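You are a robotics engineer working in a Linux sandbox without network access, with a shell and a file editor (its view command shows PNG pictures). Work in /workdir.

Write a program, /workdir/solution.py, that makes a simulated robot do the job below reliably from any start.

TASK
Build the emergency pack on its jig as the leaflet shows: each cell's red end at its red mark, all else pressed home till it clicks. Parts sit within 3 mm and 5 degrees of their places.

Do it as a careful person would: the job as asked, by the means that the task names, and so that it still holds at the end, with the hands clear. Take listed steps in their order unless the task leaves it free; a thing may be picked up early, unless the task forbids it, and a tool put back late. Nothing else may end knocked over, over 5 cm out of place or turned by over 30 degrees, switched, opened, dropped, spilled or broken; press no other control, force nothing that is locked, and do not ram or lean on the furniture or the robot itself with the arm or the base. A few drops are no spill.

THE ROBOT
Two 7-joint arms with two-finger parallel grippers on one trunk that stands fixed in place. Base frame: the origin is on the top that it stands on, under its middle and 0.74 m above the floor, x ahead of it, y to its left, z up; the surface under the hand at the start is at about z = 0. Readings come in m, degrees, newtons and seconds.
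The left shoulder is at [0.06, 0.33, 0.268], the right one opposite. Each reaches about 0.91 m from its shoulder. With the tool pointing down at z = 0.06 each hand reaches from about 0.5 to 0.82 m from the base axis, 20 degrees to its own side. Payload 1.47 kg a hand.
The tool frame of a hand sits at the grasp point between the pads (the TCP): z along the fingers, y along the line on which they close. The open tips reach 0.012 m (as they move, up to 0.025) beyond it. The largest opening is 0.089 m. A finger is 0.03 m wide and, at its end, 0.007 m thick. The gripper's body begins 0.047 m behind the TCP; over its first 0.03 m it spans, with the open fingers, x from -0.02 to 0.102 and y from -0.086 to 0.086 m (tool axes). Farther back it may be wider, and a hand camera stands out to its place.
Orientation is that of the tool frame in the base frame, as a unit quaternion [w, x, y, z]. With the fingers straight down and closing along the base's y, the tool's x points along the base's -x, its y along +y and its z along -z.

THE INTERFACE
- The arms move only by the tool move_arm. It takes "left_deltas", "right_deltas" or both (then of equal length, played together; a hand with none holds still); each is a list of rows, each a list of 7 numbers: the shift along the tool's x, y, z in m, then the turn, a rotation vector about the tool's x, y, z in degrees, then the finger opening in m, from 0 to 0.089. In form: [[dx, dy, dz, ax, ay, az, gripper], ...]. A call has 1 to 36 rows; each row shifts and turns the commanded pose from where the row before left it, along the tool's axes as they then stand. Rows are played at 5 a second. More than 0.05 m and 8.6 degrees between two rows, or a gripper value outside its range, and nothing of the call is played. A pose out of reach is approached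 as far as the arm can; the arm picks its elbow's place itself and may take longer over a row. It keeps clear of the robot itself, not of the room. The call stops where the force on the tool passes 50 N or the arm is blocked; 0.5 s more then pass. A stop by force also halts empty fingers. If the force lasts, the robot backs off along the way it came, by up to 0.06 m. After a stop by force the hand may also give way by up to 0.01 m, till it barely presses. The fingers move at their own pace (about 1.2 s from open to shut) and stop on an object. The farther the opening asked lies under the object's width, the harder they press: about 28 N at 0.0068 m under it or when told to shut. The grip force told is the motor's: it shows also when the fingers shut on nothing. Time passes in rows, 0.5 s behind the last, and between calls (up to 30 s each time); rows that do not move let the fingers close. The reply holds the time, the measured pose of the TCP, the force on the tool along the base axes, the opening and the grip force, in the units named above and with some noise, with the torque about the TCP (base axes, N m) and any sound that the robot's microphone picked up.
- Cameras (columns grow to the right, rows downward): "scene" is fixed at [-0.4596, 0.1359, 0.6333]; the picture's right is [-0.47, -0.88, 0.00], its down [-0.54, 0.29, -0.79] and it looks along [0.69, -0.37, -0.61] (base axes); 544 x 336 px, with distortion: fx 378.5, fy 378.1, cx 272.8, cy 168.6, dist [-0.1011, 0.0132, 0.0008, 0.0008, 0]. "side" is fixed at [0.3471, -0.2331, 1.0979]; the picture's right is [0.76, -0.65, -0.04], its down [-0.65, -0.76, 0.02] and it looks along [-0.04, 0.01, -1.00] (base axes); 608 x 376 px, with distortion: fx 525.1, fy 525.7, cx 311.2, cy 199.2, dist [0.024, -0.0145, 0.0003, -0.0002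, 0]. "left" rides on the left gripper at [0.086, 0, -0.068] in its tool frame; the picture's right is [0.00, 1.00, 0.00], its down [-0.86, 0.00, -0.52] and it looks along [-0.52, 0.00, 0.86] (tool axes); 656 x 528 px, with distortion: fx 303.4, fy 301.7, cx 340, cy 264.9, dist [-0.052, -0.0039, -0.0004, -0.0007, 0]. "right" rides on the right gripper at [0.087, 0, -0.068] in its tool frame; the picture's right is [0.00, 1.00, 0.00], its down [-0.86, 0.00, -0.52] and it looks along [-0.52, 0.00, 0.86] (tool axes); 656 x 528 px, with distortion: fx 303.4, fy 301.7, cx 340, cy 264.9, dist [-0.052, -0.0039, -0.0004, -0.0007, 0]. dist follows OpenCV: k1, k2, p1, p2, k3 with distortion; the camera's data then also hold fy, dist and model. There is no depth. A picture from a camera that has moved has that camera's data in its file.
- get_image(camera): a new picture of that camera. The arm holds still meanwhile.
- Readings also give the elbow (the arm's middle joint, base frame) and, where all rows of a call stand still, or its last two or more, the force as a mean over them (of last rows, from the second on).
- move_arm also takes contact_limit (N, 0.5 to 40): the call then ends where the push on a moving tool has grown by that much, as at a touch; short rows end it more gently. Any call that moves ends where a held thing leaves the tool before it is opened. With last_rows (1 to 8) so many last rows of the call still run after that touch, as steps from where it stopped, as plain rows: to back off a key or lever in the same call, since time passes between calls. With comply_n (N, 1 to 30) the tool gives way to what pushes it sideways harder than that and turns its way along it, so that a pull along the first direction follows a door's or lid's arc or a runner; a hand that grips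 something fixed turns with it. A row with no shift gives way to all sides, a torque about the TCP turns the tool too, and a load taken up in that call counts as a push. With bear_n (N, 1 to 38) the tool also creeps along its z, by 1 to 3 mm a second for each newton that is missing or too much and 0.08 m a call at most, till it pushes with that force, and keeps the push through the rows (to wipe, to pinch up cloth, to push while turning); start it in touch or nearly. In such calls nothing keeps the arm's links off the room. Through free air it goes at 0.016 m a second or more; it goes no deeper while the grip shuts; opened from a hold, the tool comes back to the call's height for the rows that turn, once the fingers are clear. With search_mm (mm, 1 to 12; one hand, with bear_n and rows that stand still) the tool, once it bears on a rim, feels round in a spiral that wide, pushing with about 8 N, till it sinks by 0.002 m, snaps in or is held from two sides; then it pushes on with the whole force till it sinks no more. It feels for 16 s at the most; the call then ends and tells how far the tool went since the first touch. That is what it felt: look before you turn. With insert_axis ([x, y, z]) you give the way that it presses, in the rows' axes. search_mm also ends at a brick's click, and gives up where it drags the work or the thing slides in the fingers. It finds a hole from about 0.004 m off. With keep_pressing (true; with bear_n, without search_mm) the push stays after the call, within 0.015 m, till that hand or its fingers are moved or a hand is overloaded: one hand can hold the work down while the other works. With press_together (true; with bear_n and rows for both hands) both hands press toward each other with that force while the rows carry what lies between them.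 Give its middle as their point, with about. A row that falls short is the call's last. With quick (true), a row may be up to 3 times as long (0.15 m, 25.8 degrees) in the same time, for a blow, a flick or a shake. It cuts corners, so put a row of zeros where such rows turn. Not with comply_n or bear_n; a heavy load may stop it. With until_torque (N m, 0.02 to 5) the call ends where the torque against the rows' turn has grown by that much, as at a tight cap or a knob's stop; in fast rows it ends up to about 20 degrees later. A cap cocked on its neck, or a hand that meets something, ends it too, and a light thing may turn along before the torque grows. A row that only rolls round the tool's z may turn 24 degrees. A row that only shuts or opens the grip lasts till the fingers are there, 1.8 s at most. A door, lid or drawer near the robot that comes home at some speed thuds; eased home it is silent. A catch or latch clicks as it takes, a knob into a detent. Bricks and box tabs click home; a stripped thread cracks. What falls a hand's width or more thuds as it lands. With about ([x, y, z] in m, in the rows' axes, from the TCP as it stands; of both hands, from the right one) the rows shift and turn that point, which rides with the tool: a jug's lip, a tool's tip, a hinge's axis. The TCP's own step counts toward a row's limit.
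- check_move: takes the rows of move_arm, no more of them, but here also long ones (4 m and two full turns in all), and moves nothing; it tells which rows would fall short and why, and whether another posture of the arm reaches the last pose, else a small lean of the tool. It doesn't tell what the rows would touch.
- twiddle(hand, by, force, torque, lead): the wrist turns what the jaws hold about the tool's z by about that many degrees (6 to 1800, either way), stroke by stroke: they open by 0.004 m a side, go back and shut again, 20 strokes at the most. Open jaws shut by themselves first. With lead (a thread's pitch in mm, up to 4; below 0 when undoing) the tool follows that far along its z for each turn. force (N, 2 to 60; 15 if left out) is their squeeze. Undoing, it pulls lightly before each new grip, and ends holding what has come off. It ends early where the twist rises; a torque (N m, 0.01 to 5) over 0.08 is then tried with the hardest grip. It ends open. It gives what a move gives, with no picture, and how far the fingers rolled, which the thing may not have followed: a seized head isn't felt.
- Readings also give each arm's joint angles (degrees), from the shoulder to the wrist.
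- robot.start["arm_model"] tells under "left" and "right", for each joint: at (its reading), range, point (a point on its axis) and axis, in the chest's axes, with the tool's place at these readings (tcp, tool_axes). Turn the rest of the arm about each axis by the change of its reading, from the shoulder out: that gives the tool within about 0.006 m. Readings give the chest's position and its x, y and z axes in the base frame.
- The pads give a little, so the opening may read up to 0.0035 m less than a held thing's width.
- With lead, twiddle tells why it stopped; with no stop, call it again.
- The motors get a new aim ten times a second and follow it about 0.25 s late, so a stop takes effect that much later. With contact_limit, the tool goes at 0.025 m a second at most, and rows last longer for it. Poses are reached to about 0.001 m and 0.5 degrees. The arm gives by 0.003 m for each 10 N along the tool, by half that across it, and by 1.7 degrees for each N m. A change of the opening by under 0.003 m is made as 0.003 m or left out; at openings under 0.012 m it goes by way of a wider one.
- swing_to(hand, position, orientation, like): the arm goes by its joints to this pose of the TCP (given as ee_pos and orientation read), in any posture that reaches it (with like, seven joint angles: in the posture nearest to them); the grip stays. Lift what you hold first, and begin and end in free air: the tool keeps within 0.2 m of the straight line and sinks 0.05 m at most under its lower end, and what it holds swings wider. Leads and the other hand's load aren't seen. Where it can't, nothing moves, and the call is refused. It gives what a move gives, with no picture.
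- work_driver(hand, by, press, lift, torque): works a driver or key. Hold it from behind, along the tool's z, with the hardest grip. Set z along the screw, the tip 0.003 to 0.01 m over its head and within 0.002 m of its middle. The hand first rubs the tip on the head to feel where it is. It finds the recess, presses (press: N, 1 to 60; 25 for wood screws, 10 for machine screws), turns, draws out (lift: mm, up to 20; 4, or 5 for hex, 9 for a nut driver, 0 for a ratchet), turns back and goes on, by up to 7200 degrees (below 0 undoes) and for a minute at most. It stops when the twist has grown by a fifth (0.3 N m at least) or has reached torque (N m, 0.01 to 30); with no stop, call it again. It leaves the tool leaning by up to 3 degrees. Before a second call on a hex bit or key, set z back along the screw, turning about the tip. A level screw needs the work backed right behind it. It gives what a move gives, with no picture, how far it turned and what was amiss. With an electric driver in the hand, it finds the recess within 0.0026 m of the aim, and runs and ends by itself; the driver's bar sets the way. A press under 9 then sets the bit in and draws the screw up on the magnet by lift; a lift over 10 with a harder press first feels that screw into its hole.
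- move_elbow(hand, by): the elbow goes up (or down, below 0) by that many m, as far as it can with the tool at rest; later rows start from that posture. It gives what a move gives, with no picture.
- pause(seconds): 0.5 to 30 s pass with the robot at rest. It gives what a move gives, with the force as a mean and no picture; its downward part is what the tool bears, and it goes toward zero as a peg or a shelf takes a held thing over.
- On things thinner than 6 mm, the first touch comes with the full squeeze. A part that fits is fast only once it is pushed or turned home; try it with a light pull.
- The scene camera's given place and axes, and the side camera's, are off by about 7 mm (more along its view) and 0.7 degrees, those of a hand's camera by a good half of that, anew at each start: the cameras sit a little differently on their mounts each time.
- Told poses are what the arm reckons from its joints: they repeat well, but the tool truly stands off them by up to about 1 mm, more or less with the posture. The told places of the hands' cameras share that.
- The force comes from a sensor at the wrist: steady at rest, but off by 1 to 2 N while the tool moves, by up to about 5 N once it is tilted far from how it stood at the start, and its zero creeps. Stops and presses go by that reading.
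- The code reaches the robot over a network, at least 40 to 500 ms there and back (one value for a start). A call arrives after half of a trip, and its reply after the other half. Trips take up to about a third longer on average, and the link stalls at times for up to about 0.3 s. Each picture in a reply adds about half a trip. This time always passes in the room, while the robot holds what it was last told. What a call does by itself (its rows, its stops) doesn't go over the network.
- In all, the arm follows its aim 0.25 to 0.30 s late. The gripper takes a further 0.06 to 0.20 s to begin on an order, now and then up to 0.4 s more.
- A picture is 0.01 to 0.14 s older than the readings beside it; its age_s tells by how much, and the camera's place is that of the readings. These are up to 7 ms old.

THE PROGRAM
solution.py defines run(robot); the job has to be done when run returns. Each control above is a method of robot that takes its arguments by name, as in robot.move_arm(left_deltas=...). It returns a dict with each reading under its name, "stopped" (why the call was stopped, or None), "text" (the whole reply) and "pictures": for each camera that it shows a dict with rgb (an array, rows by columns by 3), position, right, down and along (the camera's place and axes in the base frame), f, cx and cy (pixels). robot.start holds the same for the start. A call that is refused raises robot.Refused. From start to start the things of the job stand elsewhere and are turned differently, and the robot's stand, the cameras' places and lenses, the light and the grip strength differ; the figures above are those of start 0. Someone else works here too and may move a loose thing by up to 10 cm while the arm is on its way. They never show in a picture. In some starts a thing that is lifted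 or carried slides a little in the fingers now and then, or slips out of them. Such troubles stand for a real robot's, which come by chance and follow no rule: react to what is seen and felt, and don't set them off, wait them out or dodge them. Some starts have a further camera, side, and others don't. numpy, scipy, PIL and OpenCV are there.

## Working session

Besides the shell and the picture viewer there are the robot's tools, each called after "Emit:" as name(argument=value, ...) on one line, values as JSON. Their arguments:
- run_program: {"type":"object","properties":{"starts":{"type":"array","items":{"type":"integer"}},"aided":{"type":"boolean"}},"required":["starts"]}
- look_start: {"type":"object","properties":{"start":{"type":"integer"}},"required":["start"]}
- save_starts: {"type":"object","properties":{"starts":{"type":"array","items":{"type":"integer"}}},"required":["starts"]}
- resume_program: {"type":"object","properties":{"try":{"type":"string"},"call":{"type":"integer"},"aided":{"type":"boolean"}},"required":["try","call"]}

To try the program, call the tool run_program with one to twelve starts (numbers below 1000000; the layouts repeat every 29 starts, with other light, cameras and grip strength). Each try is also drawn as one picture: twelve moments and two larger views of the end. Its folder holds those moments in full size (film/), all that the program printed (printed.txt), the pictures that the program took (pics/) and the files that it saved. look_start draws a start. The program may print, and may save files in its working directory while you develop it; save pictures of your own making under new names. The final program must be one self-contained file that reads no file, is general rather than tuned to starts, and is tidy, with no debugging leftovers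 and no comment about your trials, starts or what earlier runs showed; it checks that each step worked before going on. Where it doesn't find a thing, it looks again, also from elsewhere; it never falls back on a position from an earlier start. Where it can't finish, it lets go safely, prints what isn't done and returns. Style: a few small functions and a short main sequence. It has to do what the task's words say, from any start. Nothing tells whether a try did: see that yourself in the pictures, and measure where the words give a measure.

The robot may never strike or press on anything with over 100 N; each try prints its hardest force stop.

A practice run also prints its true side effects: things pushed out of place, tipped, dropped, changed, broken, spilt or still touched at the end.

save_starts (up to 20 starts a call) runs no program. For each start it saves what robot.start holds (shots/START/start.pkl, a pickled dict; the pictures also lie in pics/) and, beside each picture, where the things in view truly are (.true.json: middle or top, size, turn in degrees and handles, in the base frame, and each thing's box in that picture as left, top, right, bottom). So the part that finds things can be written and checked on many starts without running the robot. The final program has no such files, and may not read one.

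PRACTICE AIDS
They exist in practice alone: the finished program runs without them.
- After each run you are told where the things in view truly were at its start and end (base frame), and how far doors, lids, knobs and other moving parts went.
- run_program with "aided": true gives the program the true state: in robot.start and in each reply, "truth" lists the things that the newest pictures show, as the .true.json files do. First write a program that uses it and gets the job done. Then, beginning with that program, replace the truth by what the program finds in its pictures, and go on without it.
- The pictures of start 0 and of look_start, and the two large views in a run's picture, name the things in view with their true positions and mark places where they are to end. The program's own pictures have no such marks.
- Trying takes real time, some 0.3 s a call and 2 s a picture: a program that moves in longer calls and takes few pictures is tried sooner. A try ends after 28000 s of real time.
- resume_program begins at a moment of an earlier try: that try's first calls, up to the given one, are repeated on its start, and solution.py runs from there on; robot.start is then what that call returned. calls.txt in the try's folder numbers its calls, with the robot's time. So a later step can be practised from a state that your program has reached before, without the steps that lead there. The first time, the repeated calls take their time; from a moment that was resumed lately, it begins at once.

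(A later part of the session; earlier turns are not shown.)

View /workdir/view/a.png

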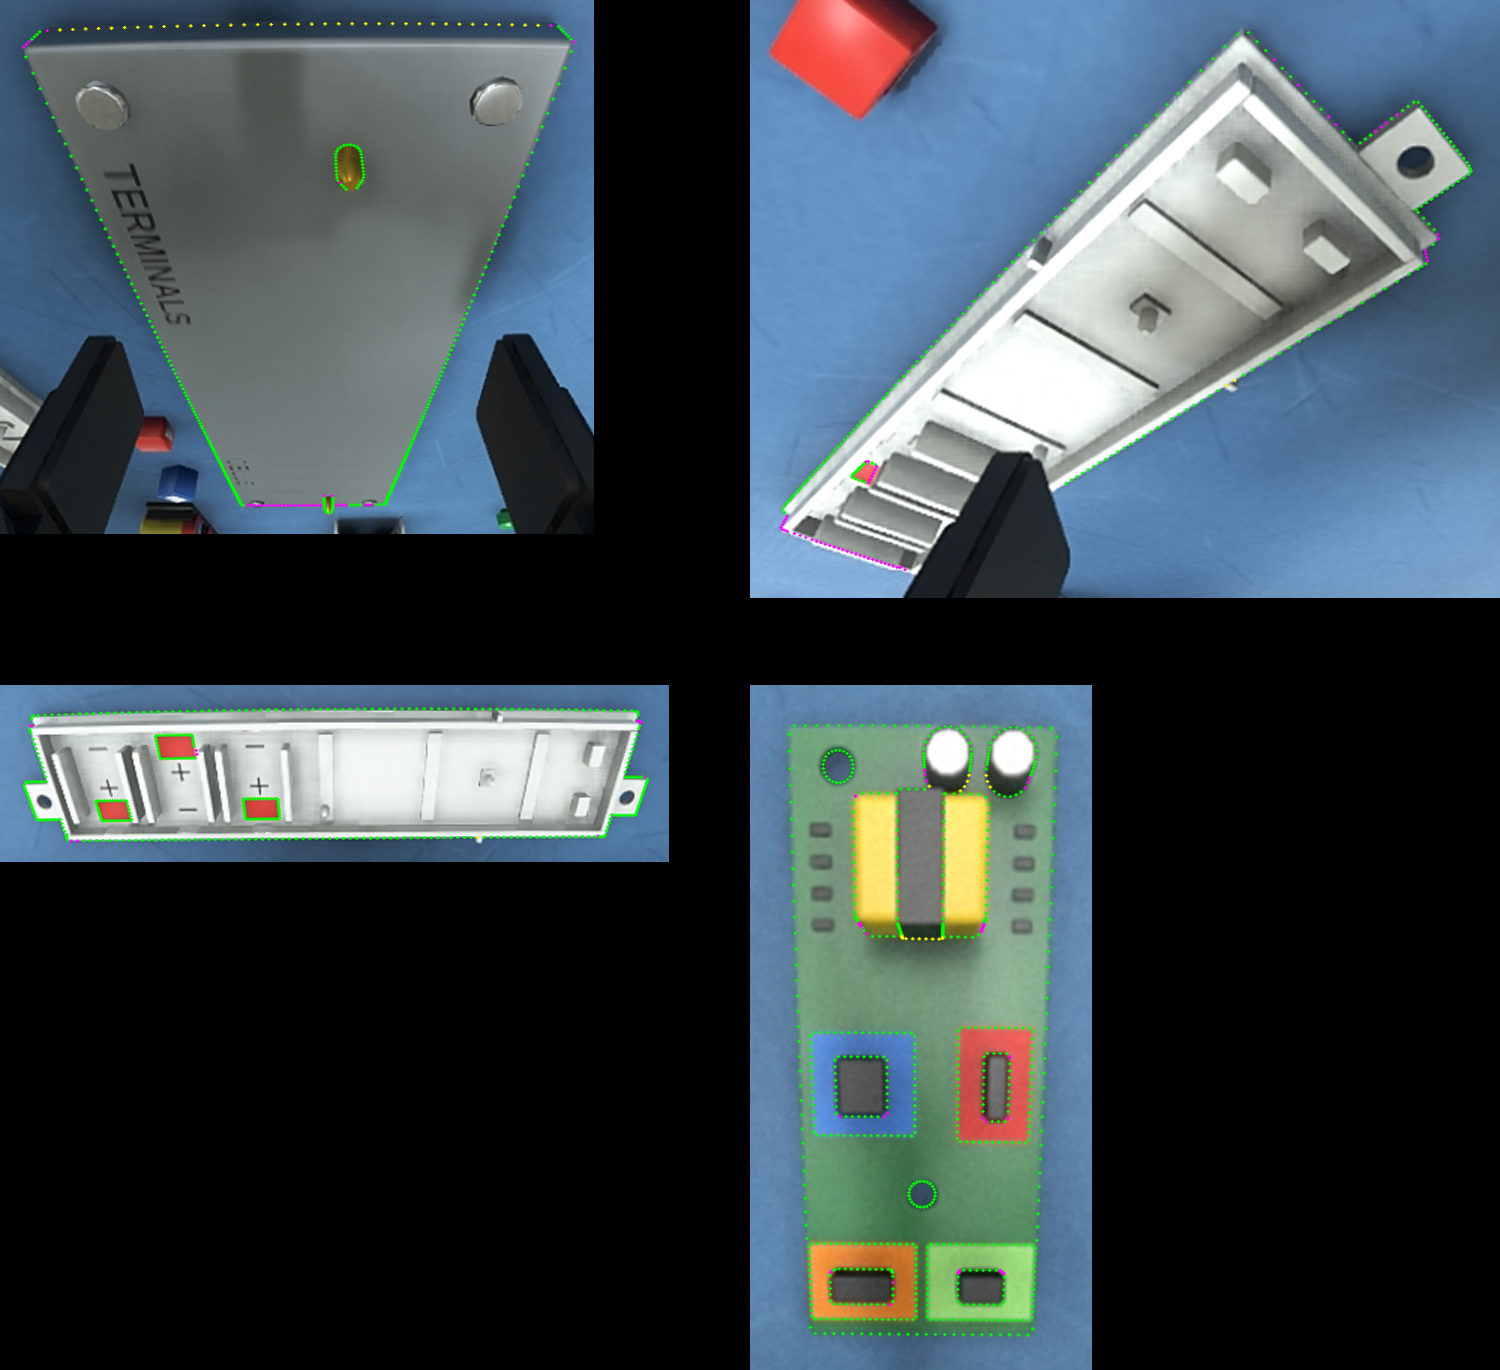

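```bash
cd /workdir && ls -la . src dev runs && cat src/a_geom.py src/b1_shape.py
```

```text
.:
total 64
drwxr-xr-x  9 agent agent  4096 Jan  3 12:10 .
drwxr-xr-x 22 root  root   4096 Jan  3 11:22 ..
drwxr-xr-x  2 agent agent  4096 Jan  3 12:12 dev
-rw-r--r--  1 agent agent   631 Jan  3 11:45 lay.py
drwxr-xr-x  2 agent agent  4096 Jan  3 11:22 pics
drwxr-xr-x  8 agent agent  4096 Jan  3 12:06 runs
drwxr-xr-x 42 agent agent  4096 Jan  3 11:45 shots
-rw-r--r--  1 agent agent 17881 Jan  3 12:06 solution.py
drwxr-xr-x  2 agent agent  4096 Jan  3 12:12 src
drwxr-xr-x  3 agent agent  4096 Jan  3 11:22 start0
drwxr-xr-x  2 agent agent  4096 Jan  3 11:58 view

dev:
total 56
drwxr-xr-x 2 agent agent 4096 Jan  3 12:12 .
drwxr-xr-x 9 agent agent 4096 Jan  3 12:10 ..
-rw-r--r-- 1 agent agent 3943 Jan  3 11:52 base.py
-rw-r--r-- 1 agent agent 1183 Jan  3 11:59 cam.py
-rw-r--r-- 1 agent agent 4649 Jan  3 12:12 dims.py
-rw-r--r-- 1 agent agent  921 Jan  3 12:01 explore.py
-rw-r--r-- 1 agent agent 1781 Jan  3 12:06 explore2.py
-rw-r--r-- 1 agent agent 2073 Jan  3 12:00 kin.py
-rw-r--r-- 1 agent agent 8155 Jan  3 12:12 m1.pkl
-rw-r--r-- 1 agent agent 3712 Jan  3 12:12 m1.py
-rw-r--r-- 1 agent agent 1159 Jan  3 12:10 mont.py
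-rw-r--r-- 1 agent agent 1700 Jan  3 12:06 truth25.py

runs:
total 32
drwxr-xr-x 8 agent agent 4096 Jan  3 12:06 .
drwxr-xr-x 9 agent agent 4096 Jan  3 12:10 ..
drwxr-xr-x 3 agent agent 4096 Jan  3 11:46 003_start8
drwxr-xr-x 4 agent agent 4096 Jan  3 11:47 004_start8
drwxr-xr-x 4 agent agent 4096 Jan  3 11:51 005_start4
drwxr-xr-x 4 agent agent 4096 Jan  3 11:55 006_start4
drwxr-xr-x 4 agent agent 4096 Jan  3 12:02 007_start23
drwxr-xr-x 4 agent agent 4096 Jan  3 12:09 008_start25

src:
total 40
drwxr-xr-x 2 agent agent 4096 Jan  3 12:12 .
drwxr-xr-x 9 agent agent 4096 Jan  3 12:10 ..
-rw-r--r-- 1 agent agent 1706 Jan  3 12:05 a_geom.py
-rw-r--r-- 1 agent agent 3782 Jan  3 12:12 b1_shape.py
-rw-r--r-- 1 agent agent 7420 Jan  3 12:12 b2_see.py
-rw-r--r-- 1 agent agent 6020 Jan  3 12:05 c_kin.py
-rw-r--r-- 1 agent agent 5140 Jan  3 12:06 d_arm.py
"""Builds the emergency pack on its jig, in the order of the leaflet.

Every part is found and measured with the hand cameras against a model of its shape. A part that lies
on its side or out of good reach is first stood up or moved to a free spot. It is then taken from
above, lined up with its seat in one picture, pressed till it clicks and looked at once more.
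Poses are 4 x 4 matrices in the base frame, in metres; the shapes of the parts are in millimetres.
"""
import itertools

import cv2
import numpy as np
from scipy.spatial import ConvexHull
from scipy.spatial.transform import Rotation

MM = 1e-3


class Trouble(Exception):
    """A step did not work out."""


# ---------------------------------------------------------------- poses

def shift(x=0., y=0., z=0.):
    T = np.eye(4)
    T[:3, 3] = x, y, z
    return T


def turn(x=0., y=0., z=0.):
    """The rotation by a rotation vector in degrees."""
    T = np.eye(4)
    T[:3, :3] = Rotation.from_rotvec([x, y, z], degrees=True).as_matrix()
    return T


def inverse(T):
    return np.linalg.inv(T)


def moved(T, points):
    return np.asarray(points) @ T[:3, :3].T + T[:3, 3]


def rotation_vector(T):
    return Rotation.from_matrix(T[:3, :3]).as_rotvec(degrees=True)


def gap(A, B):
    """How far two poses are apart: metres and degrees."""
    D = inverse(A) @ B
    return np.linalg.norm(D[:3, 3]), np.linalg.norm(rotation_vector(D))


def heading(v):
    return np.degrees(np.arctan2(v[1], v[0]))


def down(yaw=0., pitch=0.):
    """The tool pointing down, its camera facing along yaw; pitch swings the fingers that way."""
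    return turn(z=yaw) @ turn(y=180 - pitch)


def raised(T, height):
    return shift(z=height) @ T


# ---------------------------------------------------------------- shapes

COLOURS = {'bench': (66, 97, 130), 'white': (205, 205, 200), 'grey': (120, 125, 128), 'black': (35, 35, 35),
           'red': (190, 45, 45), 'orange': (220, 115, 35), 'yellow': (205, 180, 50), 'green': (45, 125, 65),
           'lime': (110, 190, 80), 'blue': (35, 80, 185), 'brass': (125, 100, 30)}
NAMES = list(COLOURS)


def box(colour, x, y, z, bevel=0.):
    """A box between these limits, its edges bevelled."""
    corners = np.array(list(itertools.product(x, y, z)), float)
    inward = -bevel * np.sign(corners - corners.mean(0))
    return colour, np.concatenate([corners + inward * (1 - axis) for axis in np.eye(3)])


def drum(colour, x, y, *profile):
    """A round piece about an upright axis, from its (radius, height) pairs."""
    angles = np.arange(24) * np.pi / 12
    return colour, np.array([(x + r * np.cos(a), y + r * np.sin(a), z) for r, z in profile for a in angles])


def patch(colour, x, y, z):
    return box(colour, x, y, (z, z + .05))


def spot(colour, x, y, radius, z):
    return drum(colour, x, y, (radius, z), (radius, z + .05))


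def about(middle, size):
    return middle - size / 2, middle + size / 2


class Shape:
    """A thing made of coloured convex pieces, with sample points along all their edges."""

    def __init__(self, *pieces, spacing=1.2):
        self.vertices = np.concatenate([v for _, v in pieces]) * MM
        self.colours = np.array([NAMES.index(c) for c, _ in pieces])
        self.low, self.high = self.vertices.min(0), self.vertices.max(0)
        self.planes, self.boxes, samples, first = [], [], [], 0
        for owner, (_, vertices) in enumerate(pieces):
            hull = ConvexHull(vertices * MM)
            self.planes.append(np.unique(hull.equations.round(7), axis=0))
            self.boxes.append((hull.min_bound, hull.max_bound))
            for a, (corners, neighbours) in enumerate(zip(hull.simplices, hull.neighbors)):
                for k, b in enumerate(neighbours):
                    if a < b and hull.equations[a, :3] @ hull.equations[b, :3] < .9999:
                        i, j = np.delete(corners, k)
                        length = np.linalg.norm(vertices[i] - vertices[j])
                        count = int(min(length / spacing + .6, 12 + length / spacing / 3))
                        samples += [(owner, first + i, first + j, (n + .5) / count, *hull.equations[[a, b]].ravel())
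                                    for n in range(count)]
            first += len(vertices)
        samples = np.array(samples)
        self.owner, self.ends, self.part = samples[:, 0].astype(int), samples[:, 1:3].astype(int), samples[:, 3:4]
        self.faces = samples[:, 4:].reshape(-1, 2, 4)
        self.along = self.vertices[self.ends[:, 1]] - self.vertices[self.ends[:, 0]]
        self.points = self.vertices[self.ends[:, 0]] + self.part * self.along
        self.along /= np.linalg.norm(self.along, axis=1)[:, None]

    def hit(self, pose, rays):
        """The depth and the piece that rays from the origin meet first; the shape is at pose."""
        eye, rays = inverse(pose)[:3, 3], rays @ pose[:3, :3]
        depth, piece = np.full(len(rays), np.inf), np.full(len(rays), -1)
        with np.errstate(divide='ignore', invalid='ignore'):
            for index, (planes, limits) in enumerate(zip(self.planes, self.boxes)):
                slope = planes[:, :3] @ rays.T
                t = -(planes[:, :3] @ eye + planes[:, 3])[:, None] / slope
                enter, leave = np.where(slope < 0, t, 0).max(0), np.where(slope >= 0, t, np.inf).min(0)
                first = (enter < leave) & (enter > 0) & (enter < depth)
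                depth[first], piece[first] = enter[first], index
        return depth, piece
```

```bash
cd /workdir && cat src/b2_see.py src/c_kin.py src/d_arm.py
```

```text
# ---------------------------------------------------------------- pictures

TINT = np.array([(.7, 0, -.7), (-.4, .8, -.4), (.2, .2, .2)]).T


class Picture:
    """A picture with its camera. scene lists what else is in view, as (shape, pose in the base frame)."""

    def __init__(self, data, correction=np.eye(4)):
        self.rgb, self.told, self.scene = data['rgb'], shift(*data['position']), []
        self.told[:3, :3] = Rotation.from_matrix(np.transpose([data['right'], data['down'], data['along']])).as_matrix()
        self.camera = self.told @ correction
        self.focal = np.array([data['f'], data.get('fy', data['f'])])
        self.centre = np.array([data['cx'], data['cy']])
        self.lens = np.array(data.get('dist', [0] * 5), float)
        self.tints = cv2.GaussianBlur(self.rgb.astype(np.float32) @ TINT.astype(np.float32), (0, 0), .6)

    def pixels(self, local):
        """Where points given in the camera's frame show."""
        x, y = np.moveaxis(local[..., :2] / np.maximum(local[..., 2:], 1e-3), -1, 0)
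        k1, k2, p1, p2, k3 = self.lens
        r2 = np.minimum(x * x + y * y, 3)
        k = 1 + r2 * (k1 + r2 * (k2 + r2 * k3))
        bent = [x * k + 2 * p1 * x * y + p2 * (r2 + 2 * x * x), y * k + p1 * (r2 + 2 * y * y) + 2 * p2 * x * y]
        return np.stack(bent, -1) * self.focal + self.centre

    def project(self, points):
        return self.pixels(moved(inverse(self.camera), points))

    def rays(self, pixels):
        """The directions of pixels in the camera's frame."""
        flat = ((np.reshape(pixels, (-1, 1, 2)) - self.centre) / self.focal)
        flat = cv2.undistortPointsIter(flat, np.eye(3), self.lens, None, None, (cv2.TERM_CRITERIA_COUNT, 12, 0))
        return np.c_[flat[:, 0], np.ones(len(flat))]

    def ground(self, pixels, height):
        """The points at this height that show at the pixels."""
        rays, eye = self.rays(pixels) @ self.camera[:3, :3].T, self.camera[:3, 3]
        return eye + rays * ((height - eye[2]) / np.minimum(rays[:, 2:], -1e-3))

    def inside(self, pixels, border=4):
        size = self.rgb.shape[1::-1]
        return ((pixels > border) & (pixels < np.subtract(size, border + 1))).all(-1)

    def cast(self, pixels, shape, local, others):
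        """For each pixel the depth, the colour and the piece of the shape (or -1) that the models show there."""
        rays = self.rays(pixels)
        depth, piece = shape.hit(local, rays)
        colour = np.where(piece < 0, 0, shape.colours[piece])
        for other, pose in others:
            d, p = other.hit(inverse(self.camera) @ pose, rays)
            nearer = d < depth - .2 * MM
            depth[nearer], colour[nearer], piece[nearer] = d[nearer], other.colours[p[nearer]], -1
        return depth, colour, piece


def sample(image, pixels):
    pixels = pixels.astype(np.float32)
    return cv2.remap(image, pixels[..., 0], pixels[..., 1], cv2.INTER_LINEAR, borderMode=cv2.BORDER_REPLICATE)


def outline(picture, shape, local, others):
    """The samples of a shape that show as borders between colours, their outward normals and the change of tint."""
    sides = shape.faces @ inverse(local)[:, 3]
    index = np.flatnonzero(sides[:, 0] * sides[:, 1] < 0)
    points = moved(local, shape.points[index])
    index = index[picture.inside(picture.pixels(points)) & (points[:, 2] > .02)]
    if not len(index):
        return index, np.zeros((0, 2)), np.zeros((0, 3))
    points = moved(local, shape.points[index])
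    pixels = picture.pixels(points)
    tangent = picture.pixels(points + shape.along[index] @ local[:3, :3].T * MM) - pixels
    normal = tangent[:, ::-1] * (1, -1) / (np.linalg.norm(tangent, axis=1)[:, None] + 1e-9)
    found = picture.cast(np.r_[pixels - 1.5 * normal, pixels + 1.5 * normal], shape, local, others)
    depth, colour, piece = (np.reshape(v, (2, -1)) for v in found)
    own = piece == shape.owner[index]
    beyond = np.where(own[0], depth[1], depth[0])
    keep = (own[0] != own[1]) & (colour[0] != colour[1]) & (beyond > points[:, 2] - 2 * MM)
    tints = np.array(list(COLOURS.values())) @ TINT
    return index[keep], normal[keep], (tints[colour[1]] - tints[colour[0]])[keep]


def find_edges(picture, pixels, normals, change, reach):
    """How far along its normal each expected border lies in the picture, and how clear it is."""
    steps = np.arange(-reach - 1, reach + 1.1, .5)
    lines = pixels[:, None] + steps[:, None] * normals[:, None]
    across = normals[:, None, ::-1] * (1, -1)
    profile = sum(sample(picture.tints, lines + side * across) for side in (-1, 0, 1)) / 3
    slope = profile[:, 2:] - profile[:, :-2]
    strength = np.linalg.norm(change[:, :2], axis=1)[:, None]
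    by_hue = (slope[..., :2] * change[:, None, :2]).sum(2) / (strength + 1e-9)
    by_light = np.where(abs(change[:, 2:]) > 55, slope[..., 2] * np.sign(change[:, 2:]), abs(slope[..., 2]))
    score = np.where(strength > 20, by_hue, by_light)
    middle = score[:, 1:-1]
    peaks = (middle >= score[:, :-2]) & (middle > score[:, 2:])
    best = np.argmax(peaks * middle * (1 - .4 * (steps[2:-2] / reach) ** 2), 1)
    before, top, after = (score[np.arange(len(best)), best + k] for k in range(3))
    offset = steps[2 + best] + .25 * np.clip((before - after) / np.minimum(before - 2 * top + after, -1e-6), -1, 1)
    return offset, np.clip((top - 2) / 5, 0, 1) * peaks[np.arange(len(best)), best]


def adjust(views, place, sigma, reaches):
    """Fits parameters to the edges in pictures.

    views lists (picture, shape, others); place(x) gives the pose of each shape in its camera's frame; sigma says
    how far each parameter may be from 0. Returns the parameters and the share of the edges that agree.
    """
    x, free, support = np.zeros(len(sigma)), np.flatnonzero(sigma), 0.
    for reach in reaches:
        seen = []
        for (picture, shape, others), local in zip(views, place(x)):
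            index, normals, change = outline(picture, shape, local, others)
            if len(index):
                pixels = picture.pixels(moved(local, shape.points[index]))
                offset, clear = find_edges(picture, pixels, normals, change, reach)
                seen.append((picture, shape.points[index], normals, (pixels * normals).sum(1) + offset, clear))
            else:
                seen.append((picture, np.zeros((0, 3)), normals, np.zeros(0), np.zeros(0)))
        clear = np.concatenate([s[4] for s in seen])
        if len(clear) < 10:
            return x, 0.

        def misfit(x):
            return np.concatenate([(picture.pixels(moved(local, points)) * normals).sum(1) - found
                                   for (picture, points, normals, found, _), local in zip(seen, place(x))])

        error = misfit(x)
        J = np.stack([(misfit(x + .01 * np.eye(len(x))[k]) - error) / .01 for k in free], 1)
        dx, prior = np.zeros(len(free)), 1 / np.array(sigma, float)[free] ** 2
        for width in np.geomspace(reach, max(.5, reach / 5), 6):
            weight = clear / (1 + ((error + J @ dx) / width) ** 2) ** 2
            dx = -np.linalg.solve((J.T * weight) @ J + np.diag(prior), (J.T * weight) @ error + prior * x[free])
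        x[free] += dx
        support = np.mean((clear > .1) & (abs(error + J @ dx) < 1.2))
    return x, support


def nudge(x):
    """A small change of pose: millimetres and degrees."""
    return shift(*np.multiply(x[:3], MM)) @ turn(*x[3:6])


# ---------------------------------------------------------------- kinematics and clearance

class Chain:
    """The kinematics of one arm, for many postures at once."""

    def __init__(self, model, chest):
        self.at, self.limits = np.radians(model['at']), np.radians(model['range'])
        self.points = np.array(model['point']) + chest
        self.axes = np.array(model['axis']) / np.linalg.norm(model['axis'], axis=1)[:, None]
        self.skews = np.array([np.cross(np.eye(3), a) for a in self.axes])
        self.tcp = np.array(model['tcp']) + chest
        self.tool = Rotation.from_matrix(np.transpose(model['tool_axes'])).as_matrix()
        self.foot, self.sense = self.points[0, :2], np.sign(self.axes[0, 2])

    def forward(self, q):
        """Tool poses, joint places and joint axes."""
        angles = np.atleast_2d(q) - self.at
        R, t, places, axes = np.eye(3), np.zeros((len(angles), 3)), [], []
        for a, point, axis, K in zip(angles.T[..., None, None], self.points, self.axes, self.skews):
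            places.append(R @ point + t)
            R = R @ (np.eye(3) + np.sin(a) * K + (1 - np.cos(a)) * (K @ K))
            axes.append(R @ axis)
            t = places[-1] - R @ point
        T = np.tile(np.eye(4), (len(angles), 1, 1))
        T[:, :3, :3], T[:, :3, 3] = R @ self.tool, R @ self.tcp + t
        return T, np.stack(places, 1), np.stack(axes, 1)

    def plain_posture(self, T, wound):
        """A first guess with the elbow up; wound takes the last joint the other way round."""
        azimuth = np.arctan2(*(T[:, :2, 3] - .15 * T[:, :2, 2] - self.foot).T[::-1])
        roll = (np.arctan2(-T[:, 0, 1], T[:, 1, 1]) - azimuth) % (2 * np.pi) - np.pi
        q = np.tile(np.radians([0, 10, 0, 120, 0, 50, 0]), (len(T), 1))
        q[:, 0], q[:, 6] = self.sense * azimuth, -self.sense * (roll - wound * 2 * np.pi * np.sign(roll))
        return q

    def solve(self, T, near=None, wound=False):
        """Joint angles for the poses T, and which of them are reached."""
        T = np.reshape(T, (-1, 4, 4))
        q = self.plain_posture(T, wound) if near is None else np.zeros((len(T), 7)) + near
        for step in range(40 if near is None else 14):
            now, places, axes = self.forward(q)
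            twist = Rotation.from_matrix(T[:, :3, :3] @ now[:, :3, :3].transpose(0, 2, 1)).as_rotvec()
            error = np.c_[T[:, :3, 3] - now[:, :3, 3], .2 * twist]
            J = np.concatenate([np.cross(axes, now[:, None, :3, 3] - places), .2 * axes], 2)
            weight, aim = np.zeros_like(q), np.clip(q, -2.5, 2.5)
            if near is None and step < 32:
                weight[:, 2], aim[:, 2], weight[:, 6] = 1e-5, 0, 1e-4 * (abs(q[:, 6]) > 2.5)
            H = J @ J.transpose(0, 2, 1) + np.eye(7) * (weight[:, None] + (1e-3 if step < 6 else 3e-5))
            dq = np.linalg.solve(H, J @ error[..., None] + (weight * (aim - q))[..., None])[..., 0]
            dq /= np.maximum(1, abs(dq).max(1) / .3)[:, None]
            q = np.clip(q + dq, self.limits[:, 0] + .05, self.limits[:, 1] - .05)
        return q, np.linalg.norm(error, axis=1) < 3e-4

    def strain(self, q):
        """How awkward postures are: a twisted elbow, and joints near their ends."""
        room = np.minimum(q - self.limits[:, 0], self.limits[:, 1] - q)
        wanted = np.radians([20, 20, 20, 12, 20, 20, 40])
        return (np.maximum(0, 1 - room / wanted) ** 2).sum(1) * 3 + q[:, 2] ** 2 + np.maximum(0, .8 - q[:, 3]) * 2


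def tip_reach(opening):
    """How far the fingertips stand beyond the TCP at an opening."""
    return np.sqrt(.05 ** 2 - (opening / 2 - .011) ** 2) - .0253


def hand_balls(opening):
    """The hand as balls (x, y, z, radius) in the tool frame."""
    half, tip = opening / 2 / MM, tip_reach(opening) / MM
    side = [(x, half + y, tip - z, 0) for x in (-15, -7.5, 0, 7.5, 15) for y in (0, 6.5) for z in (0, 9, 18, 28)]
    side += [(x, half + 11.5, tip - z, 0) for x in (-7, 7) for z in (7, 17, 27)]
    side += [(0, half + 9, tip - 46, 15), (0, half + 24, tip - 60, 14), (0, 41 + .72 * half, -42 - .55 * half, 15),
             (0, 30, -66, 28), (0, 22, -100, 34), (-44, 7, -90, 17), (-44, 7, -107, 17)]
    middle = [(0, 0, -66, 27), (0, 0, -135, 44), (0, 10, -170, 47), (0, 0, -215, 44), (0, 0, -255, 44),
              (95, 0, -81, 20), (72, 0, -99, 10), (52, 0, -112, 10)]
    return np.array(side + [(x, -y, z, r) for x, y, z, r in side] + middle) * MM


def arm_balls(places):
    """The arm as balls, from its joint places: (postures, balls, 4)."""
    links = [(0, 2, (.5, .75, 1), .065), (3, 5, (0, .2, .4, .6, .8, 1), .065), (5, 6, (.5,), .05)]
    return np.stack([np.c_[places[:, a] + s * (places[:, b] - places[:, a]), np.full(len(places), r)]
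                     for a, b, steps, r in links for s in steps], 1)


def block(T, half, rounding=0.):
    """An obstacle: a box of these half sizes at T, grown by a radius."""
    return inverse(T), np.array(half, float), rounding


def clearance(balls, blocks):
    """The least distance between the balls of each posture and the obstacles."""
    least = np.full(len(balls), np.inf)
    for into, half, rounding in blocks:
        d = abs(moved(into, balls[..., :3].reshape(-1, 3))).reshape(len(balls), -1, 3) - half
        outside = np.maximum(d, 0)
        distance = np.sqrt((outside * outside).sum(2)) + np.minimum(d.max(2), 0)
        least = np.minimum(least, (distance - balls[..., 3]).min(1) - rounding)
    return least


def stand_blocks(feet):
    """The robot's fixed pieces: the camera pole and the feet of the arms."""
    blocks = [block(shift(z=.02), (0, 0, .02), .06), block(shift(-.02, 0, .098), (.08, .02, .004), .012),
              block(shift(-.065, 0, .41) @ turn(y=-12), (0, 0, .32), .022)]
    for x, y in feet:
        blocks += [block(shift(x, y, 0), (0, 0, 0), .066), block(shift(x, y, .11), (0, 0, .11), .05),
                   block(shift(x - .07, y, .04), (.02, .015, .01), .01), block(shift(x, y, .28), (0, 0, .02), .1)]
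    return blocks


# ---------------------------------------------------------------- the arms

class Arm:
    """One arm with its gripper and camera."""

    def __init__(self, robot, name, bench):
        self.robot, self.name, self.bench = robot, name, bench
        self.chain = Chain(robot.start['arm_model'][name], np.array(robot.start['chest position']))
        self.opening, self.load, self.sounds = .089, None, ''
        self.read(robot.start)

    def read(self, reply):
        w, x, y, z = reply[self.name + '_orientation']
        self.pose = shift(*reply[self.name + '_ee_pos'])
        self.pose[:3, :3] = Rotation.from_quat([x, y, z, w]).as_matrix()
        self.q = np.radians(reply[self.name + '_joint angles'])
        self.force = np.array(reply[self.name + '_ft_force'])
        self.width, self.squeeze = reply[self.name + '_opening'], reply[self.name + '_grasp_force']
        self.reply = reply
        return reply

    def balls(self, q, opening=None, load=None):
        """Hand, load and links as balls in the base frame, for each posture."""
        T, places, _ = self.chain.forward(q)
        hand = hand_balls(self.opening if opening is None else opening)
        if load is not None:
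            hand = np.r_[hand, load]
        centres = hand[:, :3] @ T[:, :3, :3].transpose(0, 2, 1) + T[:, None, :3, 3]
        hand = np.concatenate([centres, np.broadcast_to(hand[:, 3:], centres.shape[:2] + (1,))], 2)
        return hand, arm_balls(places)

    def room(self, q, blocks, opening=None, load=None):
        """The clearance of postures from the obstacles and from the arm's own upper part."""
        hand, links = self.balls(q, opening, load)
        own = np.linalg.norm(hand[:, :, None, :3] - links[:, None, :3, :3], axis=3) - hand[:, :, 3:] - .055
        return np.minimum(own.min((1, 2)), clearance(np.concatenate([hand, links[:, 2:]], 1), blocks))

    def route(self, goal):
        """Postures that lead to the goal posture through free air, or None."""
        blocks = self.bench.blocks(self) + [self.bench.top]
        load = self.load and self.load.balls()
        ends = np.array([self.q, goal])
        least = np.minimum(.03, self.room(ends, blocks, load=load) - .003)

        def free(a, b):
            q = a + np.linspace(0, 1, int(abs(b - a).max() / .06) + 2)[:, None] * (b - a)
            far = abs(q[:, None] - ends).max(2)
            return (self.room(q, blocks, load=load) > np.minimum(.03, (least + .03 * far).min(1))).all()

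        def stations():
            yield []
            poses = self.chain.forward(ends)[0]
            for height in (.08, .16, .32):
                q, ok = self.chain.solve([raised(T, max(0, height - T[2, 3])) for T in poses], ends)
                if ok.all():
                    yield from ([q[0]], [q[1]], [q[0], q[1]])
            for shoulder, elbow in ((-15, 125), (-35, 135), (0, 100), (-15, 95)):
                q = ends * [1, 0, 0, 0, 0, 0, 1] + np.radians([0, shoulder, 0, elbow, 0, 180 - elbow - shoulder, 0])
                q[:, 0] = np.clip(ends[:, 0] + ends[:, 2], -3, 3)
                yield from ([q[0]], [q[1]], [q.mean(0)], [q[0], q[1]])
                for part in (.25, .5, .75):
                    middle = q[0] + part * (q[1] - q[0])
                    yield [q[0], np.r_[middle[:6], q[0, 6]], np.r_[middle[:6], q[1, 6]], q[1]]

        for via in stations():
            path = [self.q, *via, goal]
            if all(free(a, b) for a, b in zip(path, path[1:])):
                return path[1:]
        return None

    def swing(self, goal):
        """Goes by the joints to a posture."""
        path = self.route(goal)
        if path is None:
            raise Trouble(f'the {self.name} arm has no free way')
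        for q in path:
            T = self.chain.forward(q)[0][0]
            x, y, z, w = Rotation.from_matrix(T[:3, :3]).as_quat().tolist()
            try:
                self.read(self.robot.swing_to(hand=self.name, position=T[:3, 3].tolist(), orientation=[w, x, y, z],
                                              like=np.degrees(q).tolist()))
            except self.robot.Refused as refusal:
                raise Trouble(f'the {self.name} arm was refused: {refusal}')
            if self.reply['stopped']:
                raise Trouble(f'the {self.name} arm was stopped: {self.reply["stopped"]}')

    def rows(self, start, goal, step):
        far, angle = gap(start, goal)
        count = min(30, int(max(far / step, angle / 6)) + 1)
        twist = rotation_vector(inverse(start) @ goal) / count
        way = (goal[:3, 3] - start[:3, 3]) / count
        return [[*((start @ turn(*twist * i))[:3, :3].T @ way).tolist(), *twist.tolist(), float(self.opening)]
                for i in range(count)]

    def play(self, rows, **options):
        return self.read(self.robot.move_arm(**{self.name + '_deltas': rows}, **options))

    def line(self, goal, step=.02, **options):
        """Goes straight to a pose."""
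        return self.play(self.rows(self.pose, goal, step), **options)

    def grip(self, opening):
        self.opening = opening
        return self.play([[0, 0, 0, 0, 0, 0, float(opening)]])
```

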